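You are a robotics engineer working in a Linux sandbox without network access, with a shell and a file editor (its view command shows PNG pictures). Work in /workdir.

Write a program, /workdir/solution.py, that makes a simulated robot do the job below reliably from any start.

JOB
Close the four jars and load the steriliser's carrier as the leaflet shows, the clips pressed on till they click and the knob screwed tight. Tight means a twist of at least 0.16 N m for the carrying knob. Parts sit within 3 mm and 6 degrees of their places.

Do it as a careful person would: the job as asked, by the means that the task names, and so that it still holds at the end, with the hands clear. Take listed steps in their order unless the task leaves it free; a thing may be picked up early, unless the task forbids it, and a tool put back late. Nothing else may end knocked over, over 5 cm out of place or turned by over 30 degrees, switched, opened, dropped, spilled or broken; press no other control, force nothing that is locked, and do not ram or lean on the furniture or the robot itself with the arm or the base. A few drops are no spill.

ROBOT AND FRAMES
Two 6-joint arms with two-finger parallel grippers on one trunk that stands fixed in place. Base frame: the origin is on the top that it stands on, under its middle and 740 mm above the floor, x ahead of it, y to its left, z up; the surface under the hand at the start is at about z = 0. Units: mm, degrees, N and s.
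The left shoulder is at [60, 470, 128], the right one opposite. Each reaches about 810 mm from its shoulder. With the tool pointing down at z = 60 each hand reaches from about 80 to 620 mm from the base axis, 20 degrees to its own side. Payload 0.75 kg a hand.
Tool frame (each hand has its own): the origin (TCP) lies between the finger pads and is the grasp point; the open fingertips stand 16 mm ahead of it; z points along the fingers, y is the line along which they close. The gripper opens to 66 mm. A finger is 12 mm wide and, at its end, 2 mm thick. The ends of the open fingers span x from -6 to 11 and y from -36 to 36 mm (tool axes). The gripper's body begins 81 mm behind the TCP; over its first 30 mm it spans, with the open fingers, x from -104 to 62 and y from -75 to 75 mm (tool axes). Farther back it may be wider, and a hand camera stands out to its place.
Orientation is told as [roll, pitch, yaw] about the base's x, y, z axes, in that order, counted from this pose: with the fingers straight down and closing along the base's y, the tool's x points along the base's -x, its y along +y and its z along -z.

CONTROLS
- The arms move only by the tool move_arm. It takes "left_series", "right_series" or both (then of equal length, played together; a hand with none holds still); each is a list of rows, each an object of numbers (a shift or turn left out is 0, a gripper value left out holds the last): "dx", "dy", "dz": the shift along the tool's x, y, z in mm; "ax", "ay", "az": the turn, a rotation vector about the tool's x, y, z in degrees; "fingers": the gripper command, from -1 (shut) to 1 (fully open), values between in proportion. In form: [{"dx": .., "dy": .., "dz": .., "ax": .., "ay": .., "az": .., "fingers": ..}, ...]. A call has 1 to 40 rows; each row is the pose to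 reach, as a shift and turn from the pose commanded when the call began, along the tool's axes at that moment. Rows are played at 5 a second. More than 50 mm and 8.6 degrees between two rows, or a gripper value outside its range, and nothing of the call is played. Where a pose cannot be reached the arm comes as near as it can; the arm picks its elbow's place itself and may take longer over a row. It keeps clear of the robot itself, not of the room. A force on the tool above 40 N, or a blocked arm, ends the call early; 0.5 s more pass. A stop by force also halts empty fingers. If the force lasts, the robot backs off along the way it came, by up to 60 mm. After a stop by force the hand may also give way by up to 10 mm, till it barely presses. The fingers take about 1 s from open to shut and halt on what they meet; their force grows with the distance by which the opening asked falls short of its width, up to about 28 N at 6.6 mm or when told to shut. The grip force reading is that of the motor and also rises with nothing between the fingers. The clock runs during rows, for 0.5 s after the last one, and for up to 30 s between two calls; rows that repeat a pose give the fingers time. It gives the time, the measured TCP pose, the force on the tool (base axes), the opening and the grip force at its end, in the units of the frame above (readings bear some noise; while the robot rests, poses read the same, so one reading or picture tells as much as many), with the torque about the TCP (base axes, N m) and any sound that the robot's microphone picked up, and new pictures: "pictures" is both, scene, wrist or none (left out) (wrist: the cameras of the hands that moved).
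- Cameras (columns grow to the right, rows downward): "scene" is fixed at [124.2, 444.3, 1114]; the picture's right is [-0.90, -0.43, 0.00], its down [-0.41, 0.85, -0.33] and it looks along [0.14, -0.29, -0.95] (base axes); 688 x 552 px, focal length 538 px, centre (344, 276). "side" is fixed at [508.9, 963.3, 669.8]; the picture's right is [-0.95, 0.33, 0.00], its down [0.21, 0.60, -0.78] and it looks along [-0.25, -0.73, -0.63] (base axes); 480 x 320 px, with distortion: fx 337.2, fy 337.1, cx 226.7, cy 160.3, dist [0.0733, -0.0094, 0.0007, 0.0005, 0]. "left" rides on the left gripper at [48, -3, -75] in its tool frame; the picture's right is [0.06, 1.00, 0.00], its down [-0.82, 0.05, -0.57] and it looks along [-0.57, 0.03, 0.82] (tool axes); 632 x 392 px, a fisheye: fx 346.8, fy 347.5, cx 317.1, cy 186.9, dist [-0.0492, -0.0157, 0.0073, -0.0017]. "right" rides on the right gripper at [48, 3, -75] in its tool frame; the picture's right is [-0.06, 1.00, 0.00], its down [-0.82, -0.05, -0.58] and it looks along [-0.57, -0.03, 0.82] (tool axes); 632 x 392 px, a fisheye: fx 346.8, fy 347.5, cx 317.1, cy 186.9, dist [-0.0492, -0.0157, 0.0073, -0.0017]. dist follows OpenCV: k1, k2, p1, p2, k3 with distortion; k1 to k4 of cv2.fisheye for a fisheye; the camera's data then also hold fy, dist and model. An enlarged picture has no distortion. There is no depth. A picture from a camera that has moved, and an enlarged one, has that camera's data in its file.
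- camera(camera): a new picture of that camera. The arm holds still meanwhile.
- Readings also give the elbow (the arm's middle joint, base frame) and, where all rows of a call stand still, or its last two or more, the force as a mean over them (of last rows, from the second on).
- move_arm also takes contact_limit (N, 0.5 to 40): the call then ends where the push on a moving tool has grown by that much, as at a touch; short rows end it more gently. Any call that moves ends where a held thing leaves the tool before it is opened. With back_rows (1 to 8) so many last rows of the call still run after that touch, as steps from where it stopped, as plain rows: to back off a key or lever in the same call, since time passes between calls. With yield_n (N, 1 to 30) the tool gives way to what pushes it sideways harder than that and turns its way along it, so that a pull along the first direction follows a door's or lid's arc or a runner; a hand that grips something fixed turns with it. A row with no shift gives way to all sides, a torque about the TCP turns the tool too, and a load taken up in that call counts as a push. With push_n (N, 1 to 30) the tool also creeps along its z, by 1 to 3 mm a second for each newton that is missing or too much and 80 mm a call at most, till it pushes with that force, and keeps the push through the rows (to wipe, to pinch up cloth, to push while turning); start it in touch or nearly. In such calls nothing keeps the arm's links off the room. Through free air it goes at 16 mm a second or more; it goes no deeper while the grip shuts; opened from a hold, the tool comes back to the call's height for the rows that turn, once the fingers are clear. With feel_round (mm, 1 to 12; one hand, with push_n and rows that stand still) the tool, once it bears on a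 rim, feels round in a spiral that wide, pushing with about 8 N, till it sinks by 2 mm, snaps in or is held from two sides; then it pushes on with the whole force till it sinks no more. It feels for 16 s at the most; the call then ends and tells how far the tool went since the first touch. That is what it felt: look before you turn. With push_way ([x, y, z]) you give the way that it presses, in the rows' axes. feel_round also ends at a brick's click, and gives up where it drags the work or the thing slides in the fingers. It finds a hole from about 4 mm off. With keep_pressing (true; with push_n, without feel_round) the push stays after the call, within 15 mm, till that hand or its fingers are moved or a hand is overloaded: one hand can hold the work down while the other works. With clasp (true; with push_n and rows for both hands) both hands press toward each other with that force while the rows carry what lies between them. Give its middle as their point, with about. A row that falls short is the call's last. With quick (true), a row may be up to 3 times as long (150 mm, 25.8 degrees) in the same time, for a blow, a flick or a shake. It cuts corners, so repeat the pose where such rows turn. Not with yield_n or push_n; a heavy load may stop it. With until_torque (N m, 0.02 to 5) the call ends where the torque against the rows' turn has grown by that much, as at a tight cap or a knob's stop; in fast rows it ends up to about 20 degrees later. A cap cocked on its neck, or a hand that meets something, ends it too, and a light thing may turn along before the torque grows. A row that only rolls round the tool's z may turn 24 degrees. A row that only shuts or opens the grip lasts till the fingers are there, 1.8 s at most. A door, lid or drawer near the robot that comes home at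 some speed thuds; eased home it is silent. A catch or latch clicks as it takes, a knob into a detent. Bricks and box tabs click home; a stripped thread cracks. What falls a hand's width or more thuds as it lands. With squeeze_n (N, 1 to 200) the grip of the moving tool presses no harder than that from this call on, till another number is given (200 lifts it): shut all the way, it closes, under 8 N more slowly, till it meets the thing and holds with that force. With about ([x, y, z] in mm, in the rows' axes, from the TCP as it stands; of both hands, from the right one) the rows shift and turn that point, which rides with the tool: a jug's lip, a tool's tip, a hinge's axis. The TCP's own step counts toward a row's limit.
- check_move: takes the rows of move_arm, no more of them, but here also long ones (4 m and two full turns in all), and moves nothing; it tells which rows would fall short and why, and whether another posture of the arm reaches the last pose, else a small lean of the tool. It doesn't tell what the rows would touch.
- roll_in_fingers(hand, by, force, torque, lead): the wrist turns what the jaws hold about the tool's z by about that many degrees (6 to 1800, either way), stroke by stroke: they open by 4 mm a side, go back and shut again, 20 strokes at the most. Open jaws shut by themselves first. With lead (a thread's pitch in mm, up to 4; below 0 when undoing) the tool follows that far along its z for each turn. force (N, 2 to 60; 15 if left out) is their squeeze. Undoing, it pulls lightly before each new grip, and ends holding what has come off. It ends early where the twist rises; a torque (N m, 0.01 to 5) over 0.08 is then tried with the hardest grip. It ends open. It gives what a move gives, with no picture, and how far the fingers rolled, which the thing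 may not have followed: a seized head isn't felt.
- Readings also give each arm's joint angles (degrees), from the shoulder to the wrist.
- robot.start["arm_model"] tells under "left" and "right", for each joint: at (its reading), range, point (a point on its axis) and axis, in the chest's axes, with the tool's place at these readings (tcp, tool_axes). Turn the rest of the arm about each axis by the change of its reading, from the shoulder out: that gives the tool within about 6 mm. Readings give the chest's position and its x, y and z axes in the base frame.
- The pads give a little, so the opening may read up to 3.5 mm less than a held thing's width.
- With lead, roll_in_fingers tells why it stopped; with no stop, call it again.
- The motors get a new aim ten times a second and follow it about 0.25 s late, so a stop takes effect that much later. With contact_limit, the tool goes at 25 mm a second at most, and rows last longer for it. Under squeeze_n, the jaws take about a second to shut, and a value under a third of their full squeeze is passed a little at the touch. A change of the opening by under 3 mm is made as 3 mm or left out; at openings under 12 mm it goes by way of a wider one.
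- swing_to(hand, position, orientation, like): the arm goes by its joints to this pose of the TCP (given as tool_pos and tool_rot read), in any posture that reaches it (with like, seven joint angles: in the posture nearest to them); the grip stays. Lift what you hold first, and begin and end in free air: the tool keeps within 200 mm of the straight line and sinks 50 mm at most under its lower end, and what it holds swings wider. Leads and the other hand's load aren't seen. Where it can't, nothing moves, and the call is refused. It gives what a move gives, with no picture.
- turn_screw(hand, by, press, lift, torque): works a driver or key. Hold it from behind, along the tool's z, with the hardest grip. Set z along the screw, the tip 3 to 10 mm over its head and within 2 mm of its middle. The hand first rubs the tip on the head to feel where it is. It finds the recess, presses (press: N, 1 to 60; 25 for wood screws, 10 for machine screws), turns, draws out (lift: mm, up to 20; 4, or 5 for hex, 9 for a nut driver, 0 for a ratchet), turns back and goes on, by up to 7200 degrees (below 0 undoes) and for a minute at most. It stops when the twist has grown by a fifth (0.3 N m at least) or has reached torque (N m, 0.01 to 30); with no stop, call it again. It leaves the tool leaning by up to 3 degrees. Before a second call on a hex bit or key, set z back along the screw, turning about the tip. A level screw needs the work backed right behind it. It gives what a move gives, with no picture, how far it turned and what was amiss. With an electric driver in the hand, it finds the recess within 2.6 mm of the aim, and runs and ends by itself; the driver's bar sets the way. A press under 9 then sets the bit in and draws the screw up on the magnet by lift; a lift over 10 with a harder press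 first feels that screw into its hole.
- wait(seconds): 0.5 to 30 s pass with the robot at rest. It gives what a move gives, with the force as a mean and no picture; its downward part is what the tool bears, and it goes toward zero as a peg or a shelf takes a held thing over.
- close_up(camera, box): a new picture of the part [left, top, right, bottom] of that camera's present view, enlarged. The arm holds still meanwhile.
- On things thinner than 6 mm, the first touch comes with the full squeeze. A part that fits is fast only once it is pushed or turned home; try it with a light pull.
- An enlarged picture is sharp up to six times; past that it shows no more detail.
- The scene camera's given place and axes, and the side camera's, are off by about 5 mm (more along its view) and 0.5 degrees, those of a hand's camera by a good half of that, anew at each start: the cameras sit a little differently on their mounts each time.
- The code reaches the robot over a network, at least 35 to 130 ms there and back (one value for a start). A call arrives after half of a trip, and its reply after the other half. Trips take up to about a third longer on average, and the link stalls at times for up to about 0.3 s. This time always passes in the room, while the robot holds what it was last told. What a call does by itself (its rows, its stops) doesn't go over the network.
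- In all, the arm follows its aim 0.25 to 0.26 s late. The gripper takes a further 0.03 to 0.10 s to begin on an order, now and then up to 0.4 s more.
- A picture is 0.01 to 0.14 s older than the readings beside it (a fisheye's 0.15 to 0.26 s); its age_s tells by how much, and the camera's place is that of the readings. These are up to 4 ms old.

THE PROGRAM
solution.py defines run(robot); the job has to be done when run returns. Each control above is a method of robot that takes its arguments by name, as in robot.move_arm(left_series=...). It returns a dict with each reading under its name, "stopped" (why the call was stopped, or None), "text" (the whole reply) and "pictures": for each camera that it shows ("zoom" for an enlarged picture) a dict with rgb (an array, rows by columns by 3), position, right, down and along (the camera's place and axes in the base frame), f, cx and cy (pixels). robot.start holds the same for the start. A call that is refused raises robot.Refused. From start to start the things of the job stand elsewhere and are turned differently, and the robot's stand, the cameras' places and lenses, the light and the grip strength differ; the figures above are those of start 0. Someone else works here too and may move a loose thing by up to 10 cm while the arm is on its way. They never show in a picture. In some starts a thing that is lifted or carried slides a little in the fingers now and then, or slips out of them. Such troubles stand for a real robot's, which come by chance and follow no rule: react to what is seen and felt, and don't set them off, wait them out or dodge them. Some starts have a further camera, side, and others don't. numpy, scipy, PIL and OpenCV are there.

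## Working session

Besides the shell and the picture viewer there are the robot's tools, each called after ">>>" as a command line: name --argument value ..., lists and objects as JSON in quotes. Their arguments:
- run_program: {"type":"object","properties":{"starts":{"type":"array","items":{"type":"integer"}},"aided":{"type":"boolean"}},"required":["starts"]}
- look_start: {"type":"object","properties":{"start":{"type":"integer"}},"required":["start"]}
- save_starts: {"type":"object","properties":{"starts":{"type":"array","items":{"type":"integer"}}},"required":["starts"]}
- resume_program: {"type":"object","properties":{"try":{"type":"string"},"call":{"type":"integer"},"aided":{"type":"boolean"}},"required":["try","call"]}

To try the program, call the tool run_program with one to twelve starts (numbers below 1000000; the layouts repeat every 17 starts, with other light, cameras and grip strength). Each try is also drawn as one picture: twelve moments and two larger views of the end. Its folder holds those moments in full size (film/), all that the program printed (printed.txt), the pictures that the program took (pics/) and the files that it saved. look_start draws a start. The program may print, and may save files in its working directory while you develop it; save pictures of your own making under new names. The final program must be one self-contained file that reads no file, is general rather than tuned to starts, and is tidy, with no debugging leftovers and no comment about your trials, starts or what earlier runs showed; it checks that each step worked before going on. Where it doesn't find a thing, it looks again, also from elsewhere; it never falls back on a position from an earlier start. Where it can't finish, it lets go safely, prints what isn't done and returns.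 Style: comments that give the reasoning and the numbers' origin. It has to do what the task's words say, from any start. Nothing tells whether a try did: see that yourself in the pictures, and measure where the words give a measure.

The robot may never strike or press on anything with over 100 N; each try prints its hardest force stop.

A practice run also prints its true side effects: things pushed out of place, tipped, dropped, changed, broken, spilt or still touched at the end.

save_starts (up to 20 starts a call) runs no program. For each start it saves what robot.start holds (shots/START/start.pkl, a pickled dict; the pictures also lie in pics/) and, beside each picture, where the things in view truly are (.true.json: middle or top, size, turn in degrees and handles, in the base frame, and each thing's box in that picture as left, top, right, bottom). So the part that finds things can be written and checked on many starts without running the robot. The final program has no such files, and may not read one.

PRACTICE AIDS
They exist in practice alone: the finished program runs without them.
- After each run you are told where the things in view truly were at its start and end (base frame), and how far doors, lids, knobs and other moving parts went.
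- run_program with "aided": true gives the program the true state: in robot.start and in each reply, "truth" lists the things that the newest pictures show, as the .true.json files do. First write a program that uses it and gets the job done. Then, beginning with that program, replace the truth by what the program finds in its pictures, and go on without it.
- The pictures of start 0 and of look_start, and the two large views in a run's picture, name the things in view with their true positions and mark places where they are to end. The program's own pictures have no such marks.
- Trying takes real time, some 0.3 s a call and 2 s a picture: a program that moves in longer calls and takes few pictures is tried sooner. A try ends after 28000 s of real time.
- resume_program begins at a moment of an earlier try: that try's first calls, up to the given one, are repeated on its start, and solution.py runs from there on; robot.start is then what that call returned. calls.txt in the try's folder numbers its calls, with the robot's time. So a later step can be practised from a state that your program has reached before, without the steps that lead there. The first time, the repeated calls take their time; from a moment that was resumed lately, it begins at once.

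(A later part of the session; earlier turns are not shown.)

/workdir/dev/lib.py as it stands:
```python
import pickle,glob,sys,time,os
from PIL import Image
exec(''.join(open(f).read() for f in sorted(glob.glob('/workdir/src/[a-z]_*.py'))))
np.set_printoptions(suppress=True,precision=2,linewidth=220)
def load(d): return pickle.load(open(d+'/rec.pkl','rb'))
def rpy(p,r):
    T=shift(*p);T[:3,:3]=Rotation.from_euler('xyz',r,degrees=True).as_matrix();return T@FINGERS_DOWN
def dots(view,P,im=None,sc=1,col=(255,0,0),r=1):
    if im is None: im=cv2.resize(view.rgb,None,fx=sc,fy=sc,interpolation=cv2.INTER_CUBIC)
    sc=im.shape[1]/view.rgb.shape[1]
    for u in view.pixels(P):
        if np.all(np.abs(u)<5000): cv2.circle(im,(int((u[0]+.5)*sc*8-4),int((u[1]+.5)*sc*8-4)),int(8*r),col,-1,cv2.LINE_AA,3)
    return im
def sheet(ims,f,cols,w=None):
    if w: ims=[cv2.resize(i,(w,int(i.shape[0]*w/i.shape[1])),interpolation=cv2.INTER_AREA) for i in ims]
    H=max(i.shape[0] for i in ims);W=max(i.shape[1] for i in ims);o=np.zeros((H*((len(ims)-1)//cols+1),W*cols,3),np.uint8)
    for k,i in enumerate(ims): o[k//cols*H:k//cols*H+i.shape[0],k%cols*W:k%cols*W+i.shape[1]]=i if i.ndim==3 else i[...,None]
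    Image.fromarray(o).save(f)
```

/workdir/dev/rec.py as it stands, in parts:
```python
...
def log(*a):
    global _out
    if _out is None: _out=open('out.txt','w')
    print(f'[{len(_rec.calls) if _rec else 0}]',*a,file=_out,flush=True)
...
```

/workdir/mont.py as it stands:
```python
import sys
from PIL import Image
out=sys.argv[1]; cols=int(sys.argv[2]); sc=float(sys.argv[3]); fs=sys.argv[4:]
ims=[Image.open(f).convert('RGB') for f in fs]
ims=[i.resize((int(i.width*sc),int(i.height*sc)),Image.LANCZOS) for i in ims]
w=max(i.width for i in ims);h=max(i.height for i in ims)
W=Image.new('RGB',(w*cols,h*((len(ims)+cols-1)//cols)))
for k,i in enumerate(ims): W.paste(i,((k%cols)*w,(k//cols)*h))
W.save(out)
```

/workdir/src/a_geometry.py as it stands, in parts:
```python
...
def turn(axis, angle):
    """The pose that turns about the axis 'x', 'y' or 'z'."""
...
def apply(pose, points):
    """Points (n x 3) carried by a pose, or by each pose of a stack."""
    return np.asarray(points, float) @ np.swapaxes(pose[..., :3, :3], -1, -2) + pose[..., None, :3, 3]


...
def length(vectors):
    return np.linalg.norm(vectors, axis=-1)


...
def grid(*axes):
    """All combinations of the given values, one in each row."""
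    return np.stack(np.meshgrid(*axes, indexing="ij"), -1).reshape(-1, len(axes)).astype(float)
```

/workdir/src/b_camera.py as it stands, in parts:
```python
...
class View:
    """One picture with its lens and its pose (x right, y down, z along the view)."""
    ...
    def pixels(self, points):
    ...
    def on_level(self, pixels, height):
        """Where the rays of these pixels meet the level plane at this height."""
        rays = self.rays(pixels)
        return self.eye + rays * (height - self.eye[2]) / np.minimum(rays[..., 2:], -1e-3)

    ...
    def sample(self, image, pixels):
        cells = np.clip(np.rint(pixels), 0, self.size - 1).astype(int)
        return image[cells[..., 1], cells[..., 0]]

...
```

View /tmp/a.png

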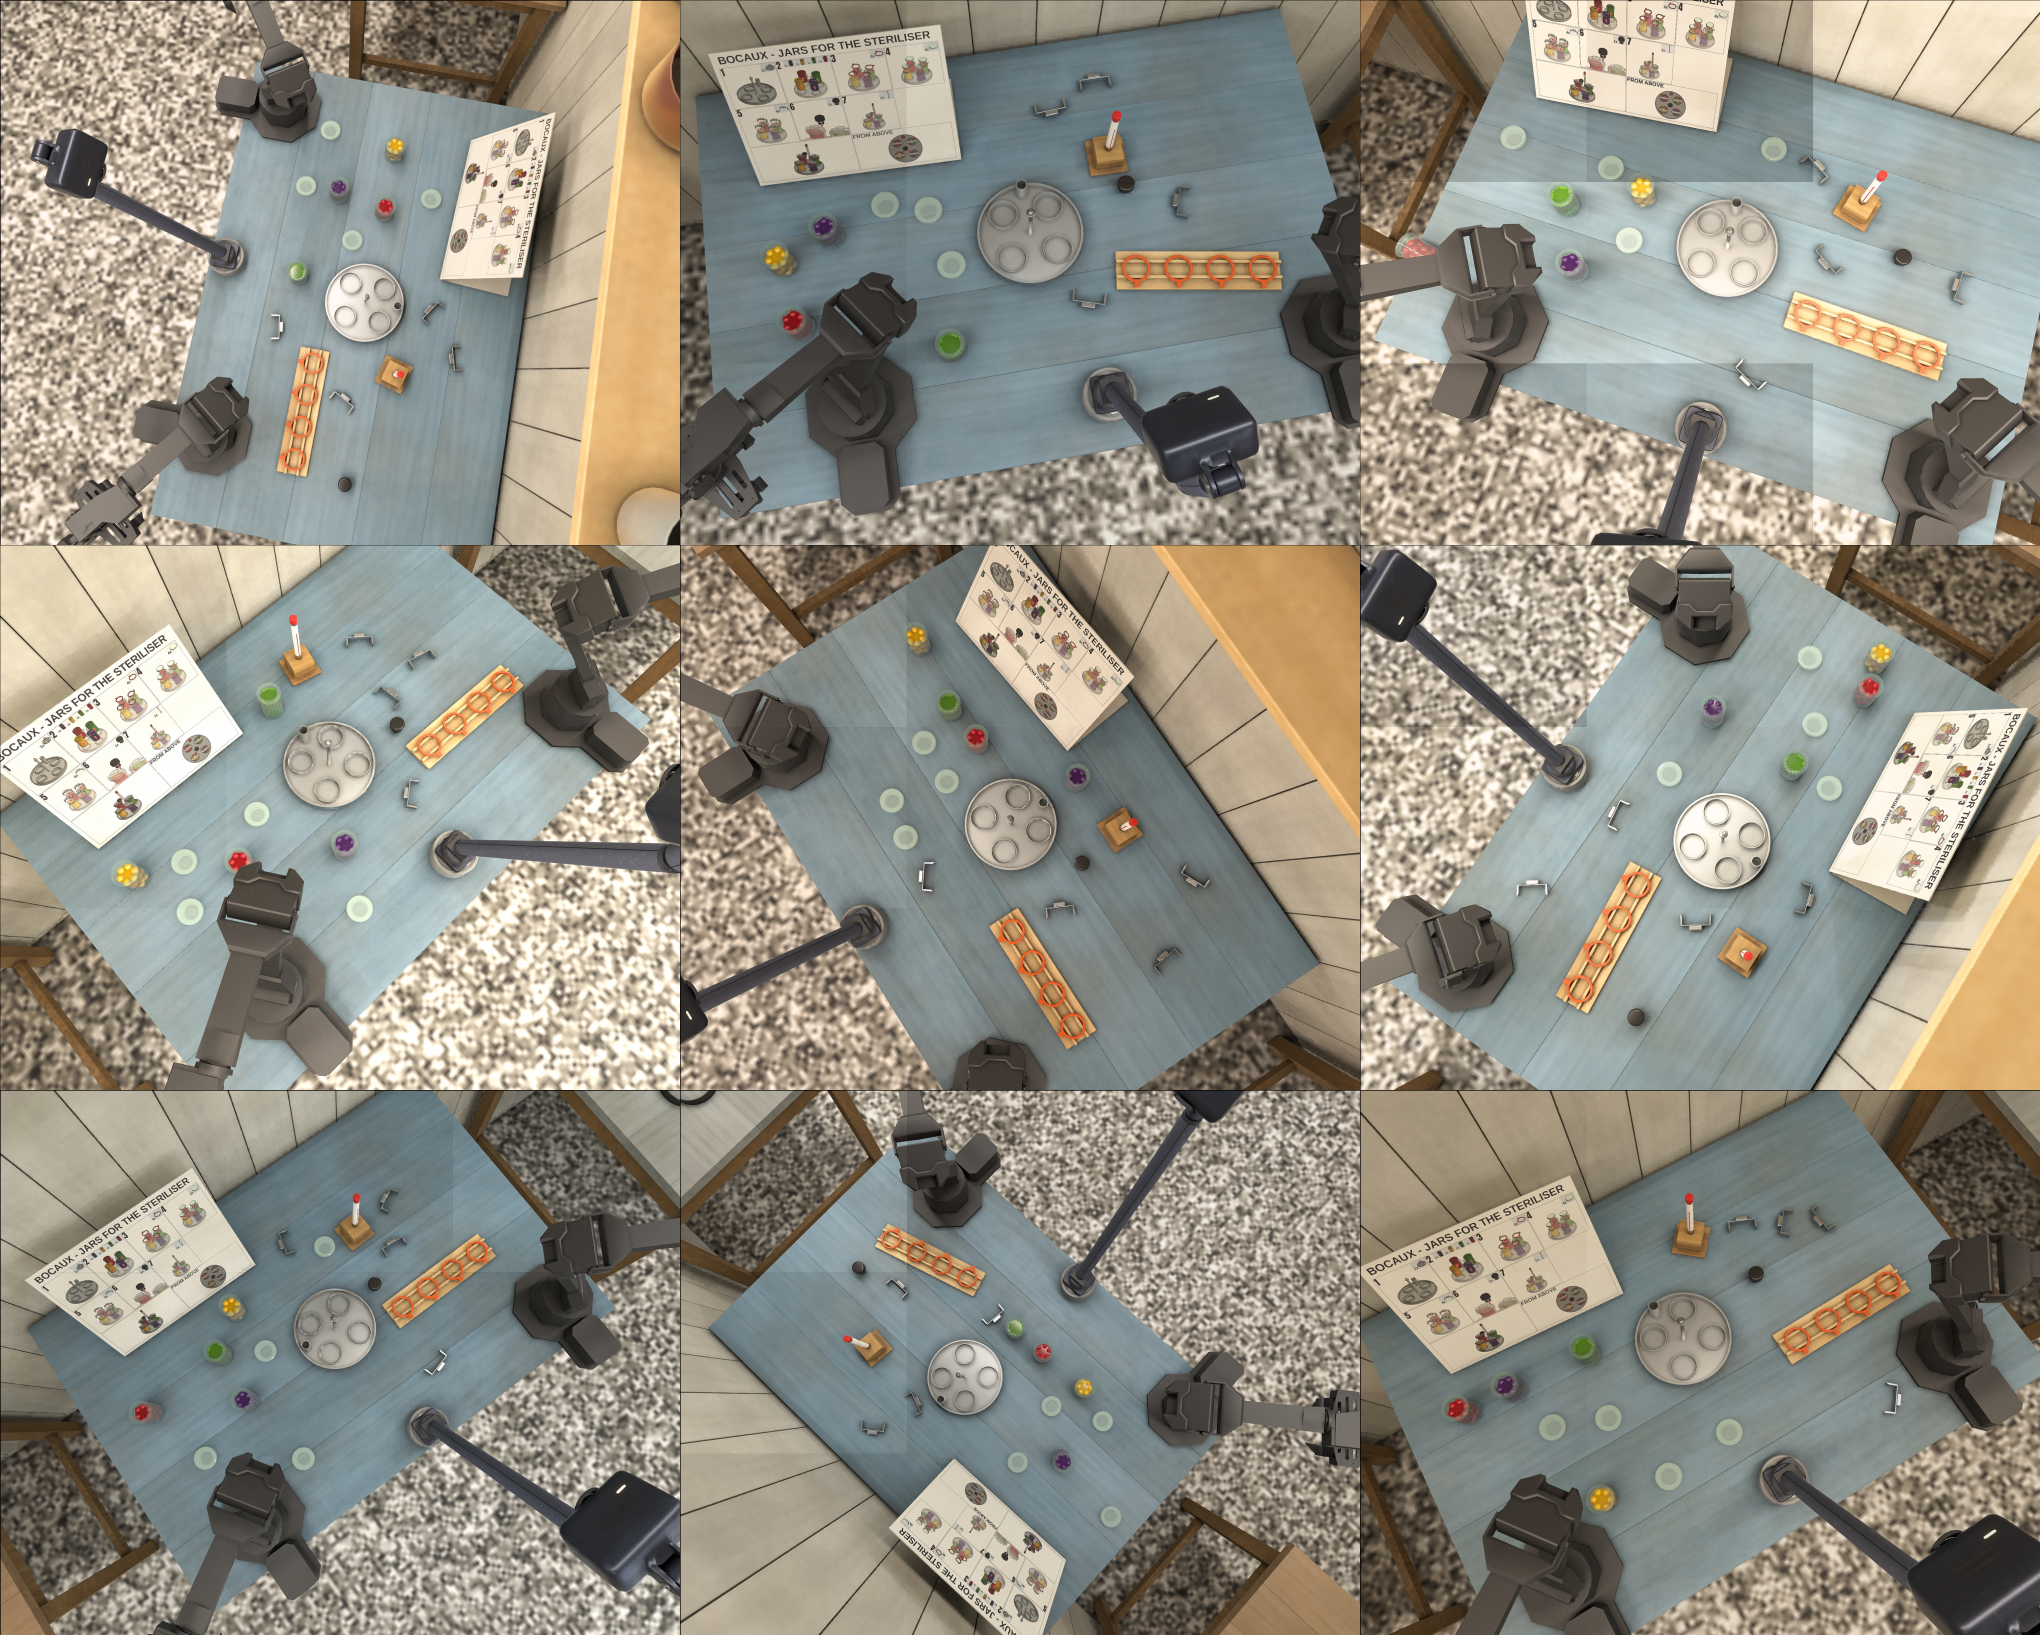

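```bash
cd /workdir; python3 mont.py /tmp/a.png 3 1 runs/005_start4/z_{knob,therm,clip,seal,lid,jar}.png
```

```text
(no output)
```

View /tmp/a.png

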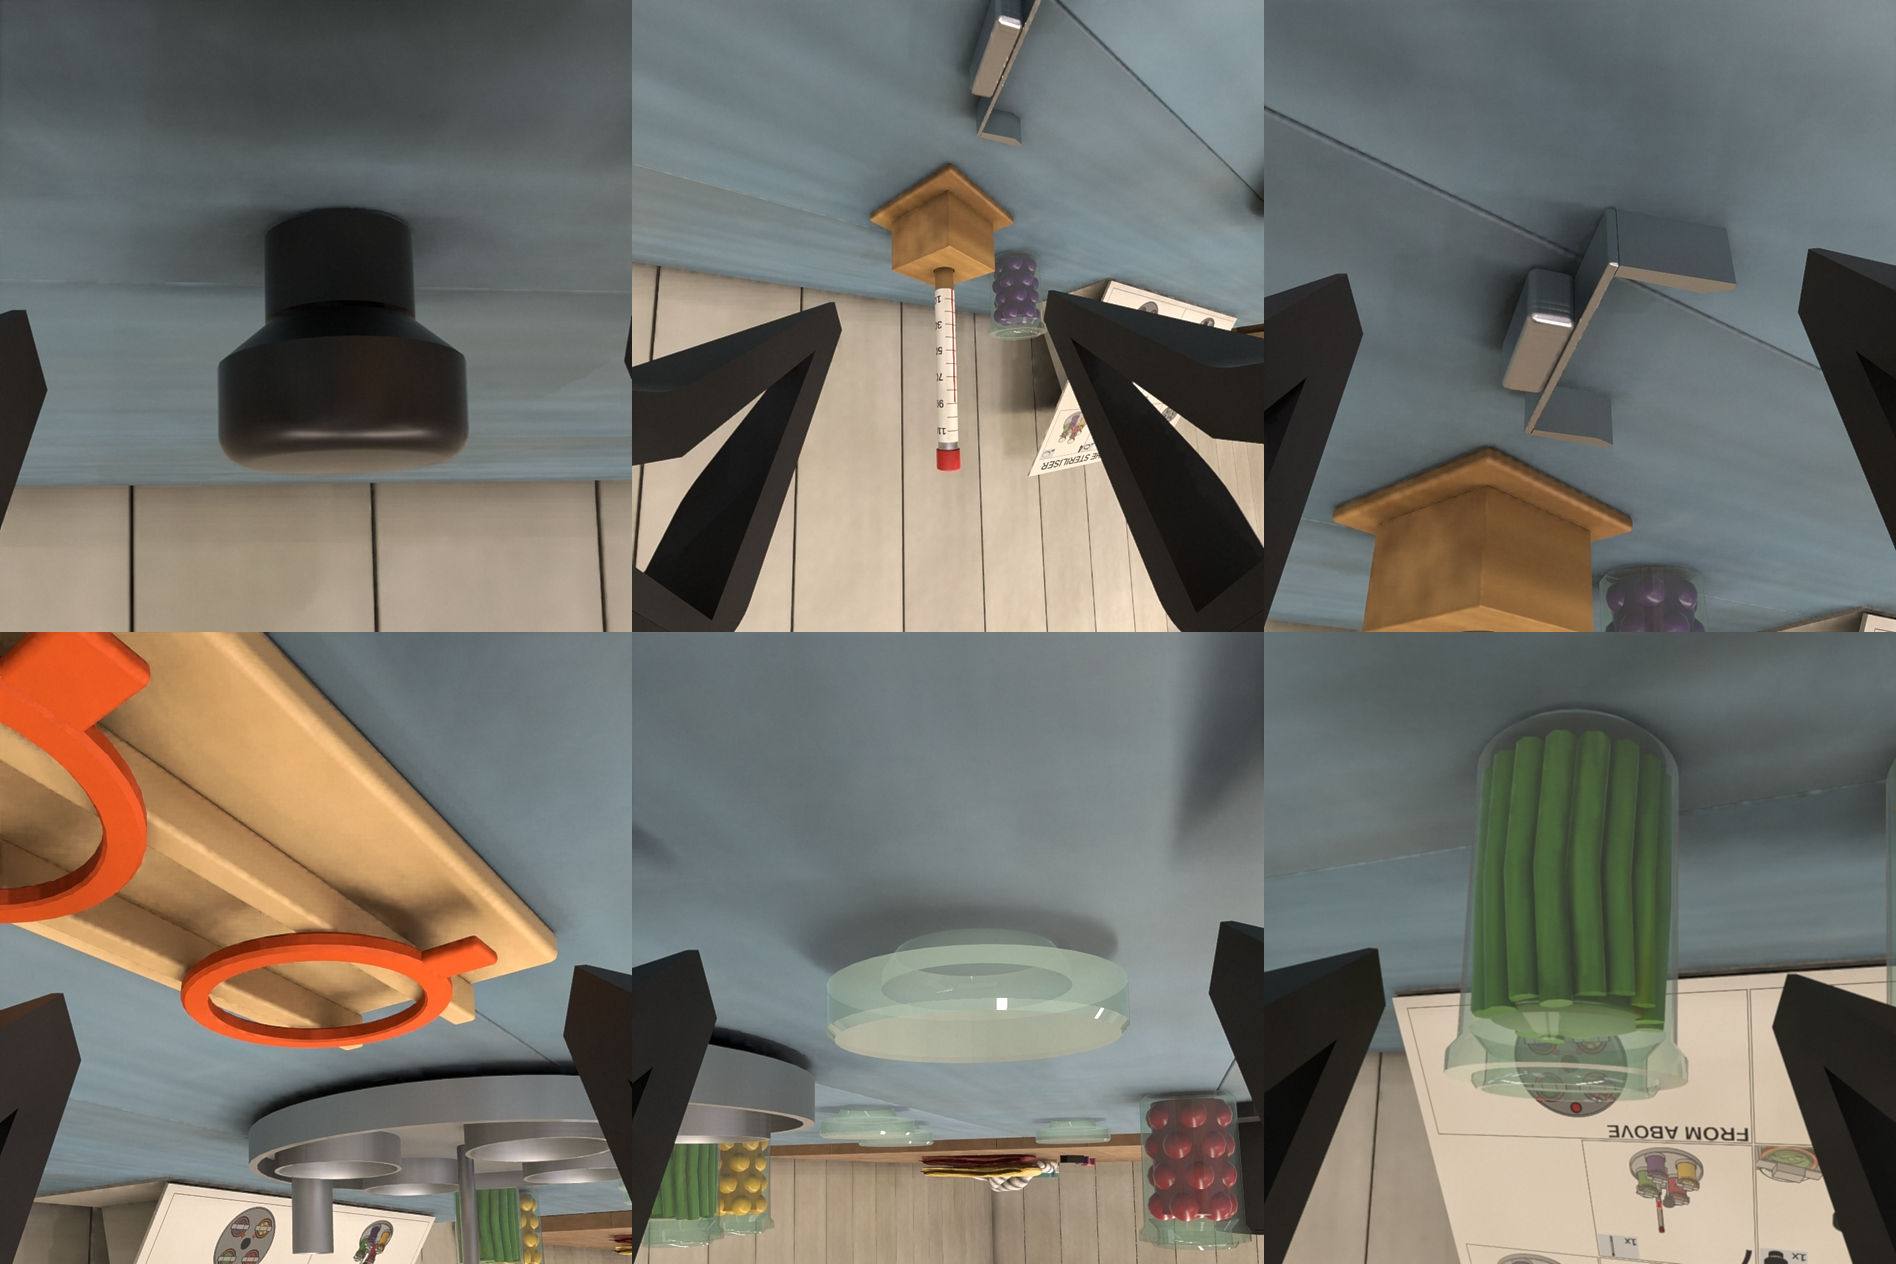

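```bash
cd /workdir; cat >> dev/lib.py <<'E'
def stitched(S):
    v=View(S['scene']);big=np.zeros((552*3,688*3,3),np.uint8);c=v.centre*3
    for t in S['tiles']:
        w=View(t);k=3*v.focal[0]/w.focal[0];x,y=np.rint((c-k*w.centre)/3).astype(int).clip(0)
        g=v.rgb[y:y+184,x:x+229].mean()/w.rgb.mean()
        cv2.warpAffine(np.clip(w.rgb*g,0,255).astype(np.uint8),np.array([[k,0,c[0]-k*w.centre[0]],[0,k,c[1]-k*w.centre[1]]]),big.shape[1::-1],big,cv2.INTER_LINEAR,cv2.BORDER_TRANSPARENT)
    return View(dict(S['scene'],rgb=big,f=v.focal[0]*3,cx=c[0],cy=c[1]))
E
cat > dev/v6.py <<'E'
exec(open('dev/lib.py').read())
X,Y=np.arange(-100,860,2.),np.arange(-800,800,2.)
def plan(v,z): return cv2.remap(cv2.GaussianBlur(v.colours,(0,0),1),v.pixels(grid(X,Y,[z])).reshape(len(X),len(Y),2).astype(np.float32),None,cv2.INTER_LINEAR)
ims=[];R={}
for s in (18,19,20,22,23,24,25,29,32,33):
    st,calls,S=load(f'runs/013_start{s}');v=stitched(S);p=plan(v,0);tab=np.median(p[100:350,150:650].reshape(-1,3),0);print(s,tab,tab/tab[1])
    ims.append((p/tab*[100,125,140]).clip(0,255).astype(np.uint8)[::-1,::-1])
    for t in S['truth']:
        c=np.array(t['centre']);n=t['name'];r={'jar carrier':95,'rubber seal':26}.get(n,10)
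        P=c+apply(turn('z',np.arange(0,360,15)),[[r,0,0]])[:,0];P[:,2]={'jar carrier':3}.get(n,c[2])
        col=np.median(v.sample(v.colours,v.pixels(P)),0)/tab
        R.setdefault(n,[]).append([np.log(col[0]/col[1]),np.log(col[2]/col[1]),np.log(col.mean())])
for n,r in R.items(): print(n,np.percentile(r,[10,50,90],axis=0).T.round(2).tolist())
sheet(ims[:6],'/tmp/a.png',2)
E
python3 dev/v6.py
```

```text
18 [110.63 122.85 125.67] [0.9  1.   1.02]
19 [146.08 158.97 159.3 ] [0.92 1.   1.  ]
20 [105.34 120.31 123.56] [0.88 1.   1.03]
22 [150.21 161.59 159.09] [0.93 1.   0.98]
23 [157.54 172.47 170.45] [0.91 1.   0.99]
24 [120.54 129.8  127.67] [0.93 1.   0.98]
25 [153.57 167.22 163.63] [0.92 1.   0.98]
29 [119.43 137.06 140.01] [0.87 1.   1.02]
32 [122.14 136.92 140.14] [0.89 1.   1.02]
33 [119.36 128.45 124.17] [0.93 1.   0.97]
jar carrier [[0.12, 0.14, 0.15], [-0.08, -0.07, -0.07], [0.01, 0.12, 0.29]]
cherry jar [[0.29, 1.17, 1.79], [-0.06, 0.03, 0.14], [-0.7, -0.56, -0.23]]
rubber seal [[0.33, 0.49, 0.67], [-0.57, -0.43, -0.37], [-0.12, 0.01, 0.12]]
glass lid [[0.01, 0.02, 0.05], [-0.1, -0.09, -0.07], [0.12, 0.17, 0.23]]
bean jar [[-0.28, -0.11, -0.03], [-1.22, -0.39, -0.24], [-0.54, -0.29, -0.11]]
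mirabelle jar [[0.19, 0.34, 0.41], [-2.19, -1.0, -0.14], [-0.32, -0.07, 0.1]]
damson jar [[0.09, 0.64, 0.8], [0.04, 0.63, 0.76], [-0.83, -0.69, -0.36]]
preserving thermometer [[0.28, 0.33, 0.45], [-0.49, -0.35, -0.07], [-0.14, 0.02, 0.22]]
spring clip [[-0.03, 0.01, 0.06], [-0.02, 0.0, 0.02], [-0.32, -0.16, -0.06]]
```

View /tmp/a.png

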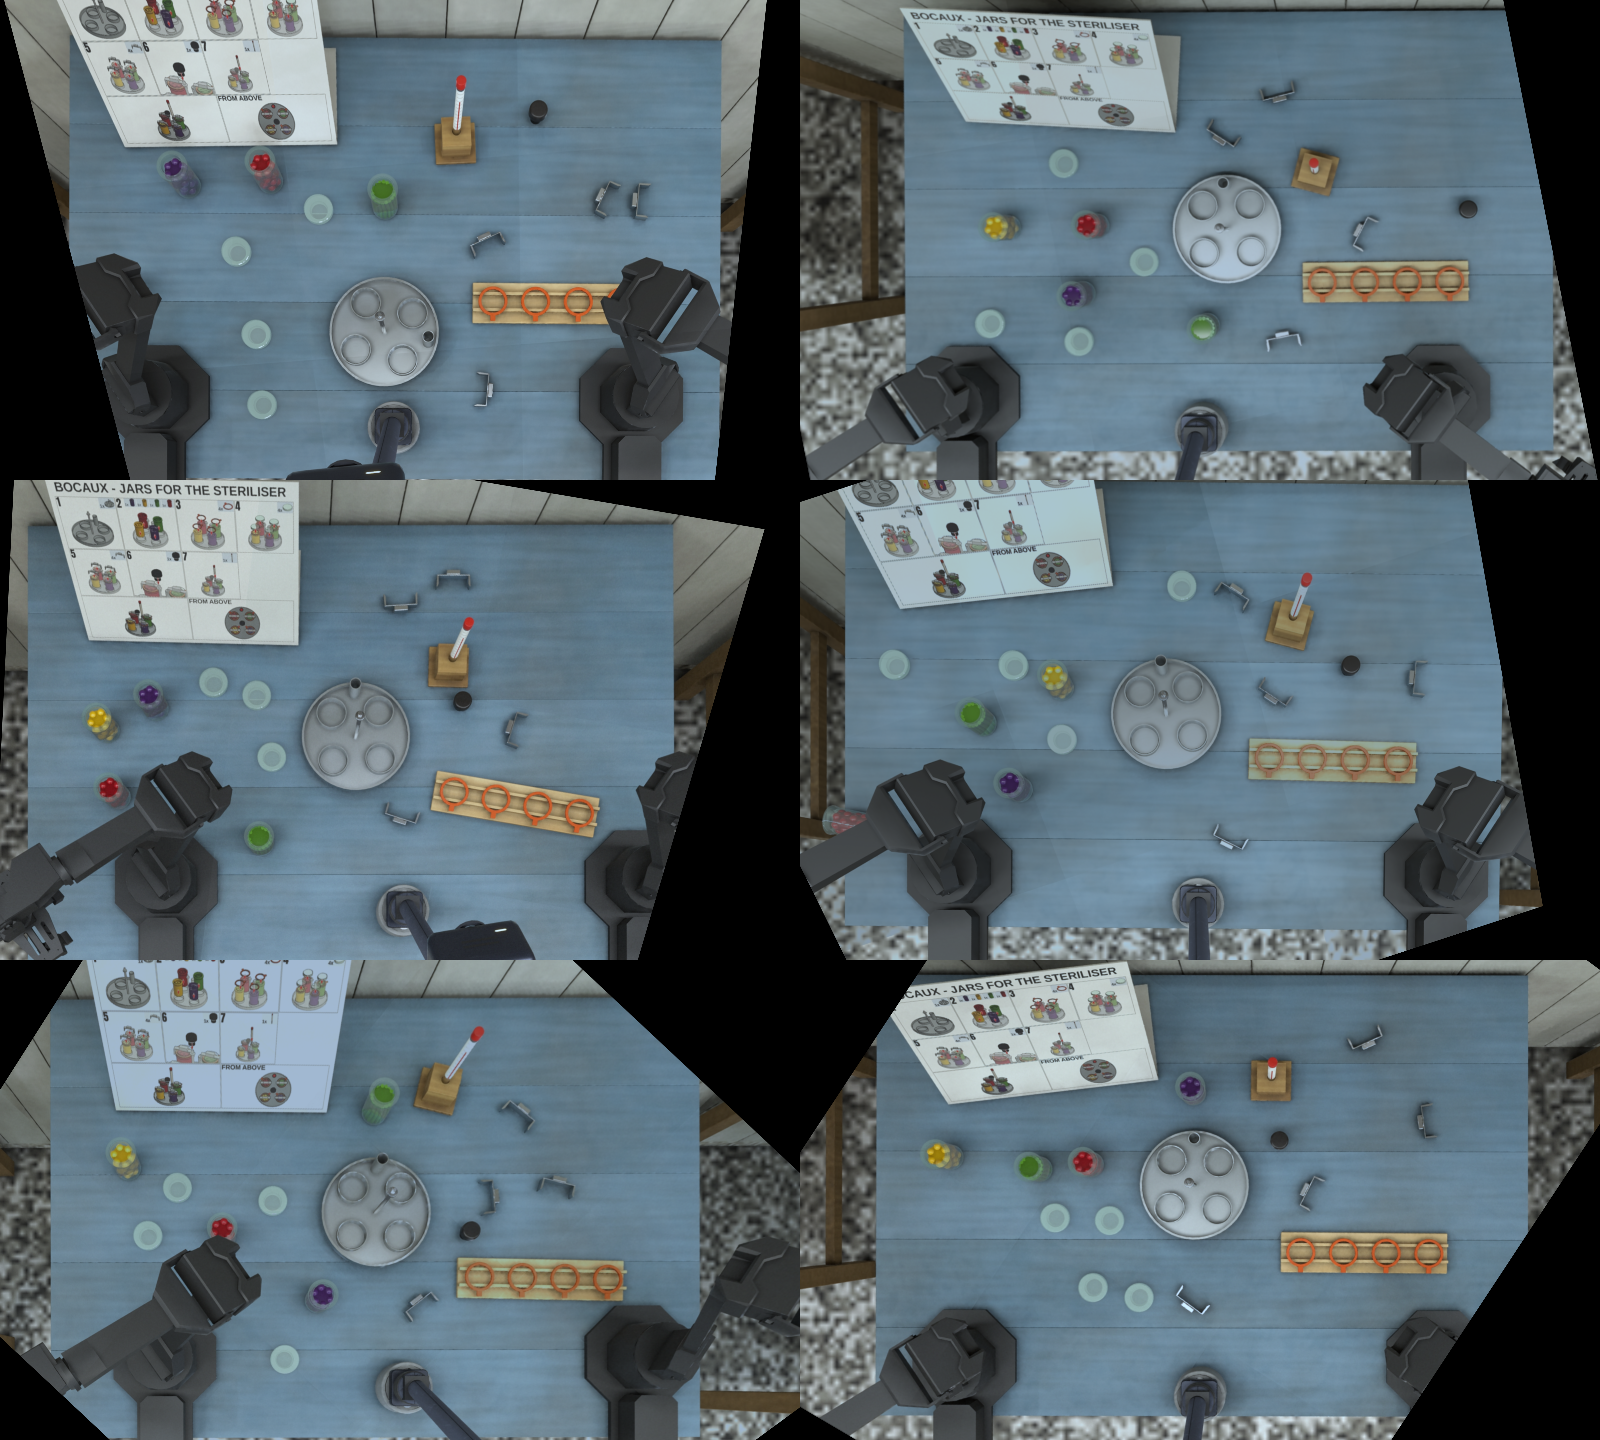

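```bash
cd /workdir; cat > dev/v7.py <<'E'
exec(open('dev/lib.py').read())
st,calls,S=load('runs/013_start18');v=stitched(S);print(v.rgb[800:803,900:903].reshape(-1,3),v.rgb[1010,1280],v.rgb[920,1290],v.rgb[930,1350],v.rgb[740,470],v.rgb[445,1432],v.rgb[500,1220],v.rgb[358,1214])
st,calls,S=load('runs/013_start22');print([t for t in st['truth'] if 'cherry' in t['name']],[t for t in S['truth'] if 'cherry' in t['name']])
E
python3 dev/v7.py; python3 mont.py /tmp/a.png 2 1.4 runs/013_start22/pics/000_scene.png runs/013_start22/pics/010_scene.png
```

```text
[[124 139 145]
 [123 138 145]
 [122 138 144]
 [122 137 144]
 [123 138 144]
 [122 138 144]
 [121 137 144]
 [122 137 144]
 [121 137 143]] [221  89  38] [226  98  46] [185 144  95] [154 166 150] [56 50 44] [173 128  74] [207  51  41]
[{'name': 'cherry jar', 'centre': [150.0, 674.0, 25.0], 'size': [57.0, 57.0, 81.0], 'yaw': 165.0, 'tilt': 89, 'foot_top_z': [-8.0, 58.0]}] [{'name': 'cherry jar', 'centre': [150.0, 674.0, 25.0], 'size': [57.0, 57.0, 81.0], 'yaw': 165.0, 'tilt': 89, 'foot_top_z': [-8.0, 58.0]}]Traceback (most recent call last):
  File "/workdir/mont.py", line 4, in <module>
    ims=[Image.open(f).convert('RGB') for f in fs]
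         ~~~~~~~~~~^^^
    fp = builtins.open(filename, "rb")
FileNotFoundError: [Errno 2] No such file or directory: 'runs/013_start22/pics/010_scene.png'
```

View /tmp/a.png

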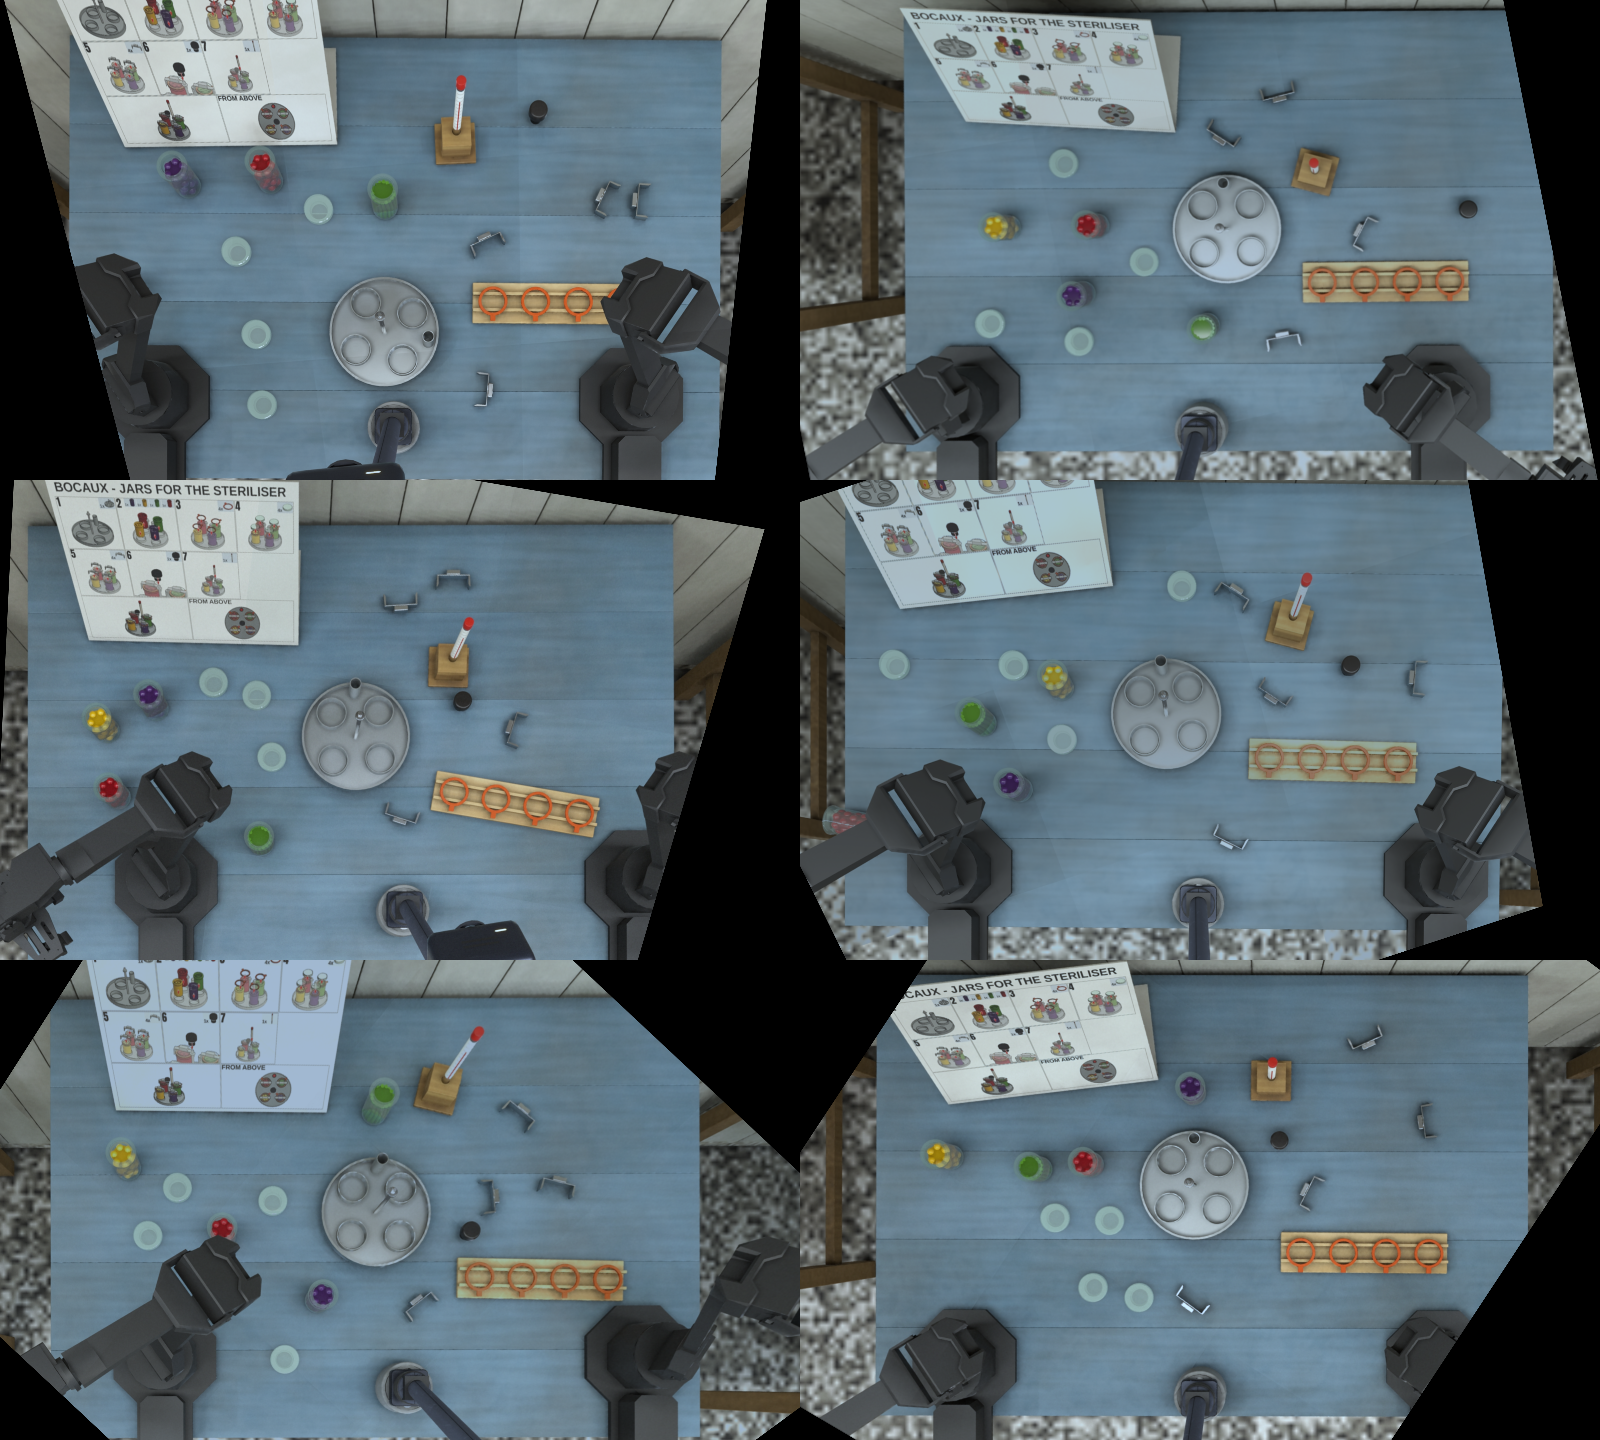

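```bash
cd /workdir; cat > dev/v7.py <<'E'
exec(open('dev/lib.py').read())
st,calls,S=load('runs/013_start19');e=np.array(S['scene']['position']);print(e)
b=np.array([[616,468,0],[598,50,0.]]);t=np.array([[842,598,0],[820,98,0.]]);k=length(b[0]-b[1])/length(t[0]-t[1]);T=e+(t-e)*k;print(T,T-b,length(T-b))
v=stitched(load('runs/013_start18')[2])
for px,z in (([1226,902],6),([1220,1024],6),([1132,562],6),([1249,562],6),([1133,460],6),([1150,513],46),([1238,515],46),([1153,443],46),([1226,932],16),([1226,938],16),([1226,980],16),([1226,987],16),([1278,1021],20),([1293,1021],20),([1286,962],20),([1406,442],33),([1460,442],33),([1214,358],190),([1195,481],46)):
    print(px,v.on_level(np.array(px,float),z))
E
python3 dev/v7.py
```

```text
[ 369.9 -239.1 1575.2]
[[764.56 460.69 258.39]
 [746.17  42.7  258.39]] [[148.56  -7.31 258.39]
 [148.17  -7.3  258.39]] [298.14 297.94]
[1226, 902] [ 290.12 -148.04    6.  ]
[1220, 1024] [ 210.99 -147.52    6.  ]
[1132, 562] [525.47 -75.3    6.  ]
[1249, 562] [ 531.36 -153.85    6.  ]
[1133, 460] [603.96 -71.52   6.  ]
[1150, 513] [541.05 -84.27  46.  ]
[1238, 515] [ 543.88 -141.91   46.  ]
[1153, 443] [593.86 -83.43  46.  ]
[1226, 932] [ 267.3 -148.    16. ]
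[1226, 938] [ 263.41 -148.16   16.  ]
[1226, 980] [ 236.47 -149.24   16.  ]
[1226, 987] [ 232.02 -149.42   16.  ]
[1278, 1021] [ 211.89 -181.52   20.  ]
[1293, 1021] [ 212.57 -190.63   20.  ]
[1286, 962] [ 249.55 -185.28   20.  ]
[1406, 442] [ 615.33 -253.68   33.  ]
[1460, 442] [ 618.05 -289.95   33.  ]
[1214, 358] [ 565.7  -112.33  190.  ]
[1195, 481] [ 567.16 -112.62   46.  ]
```

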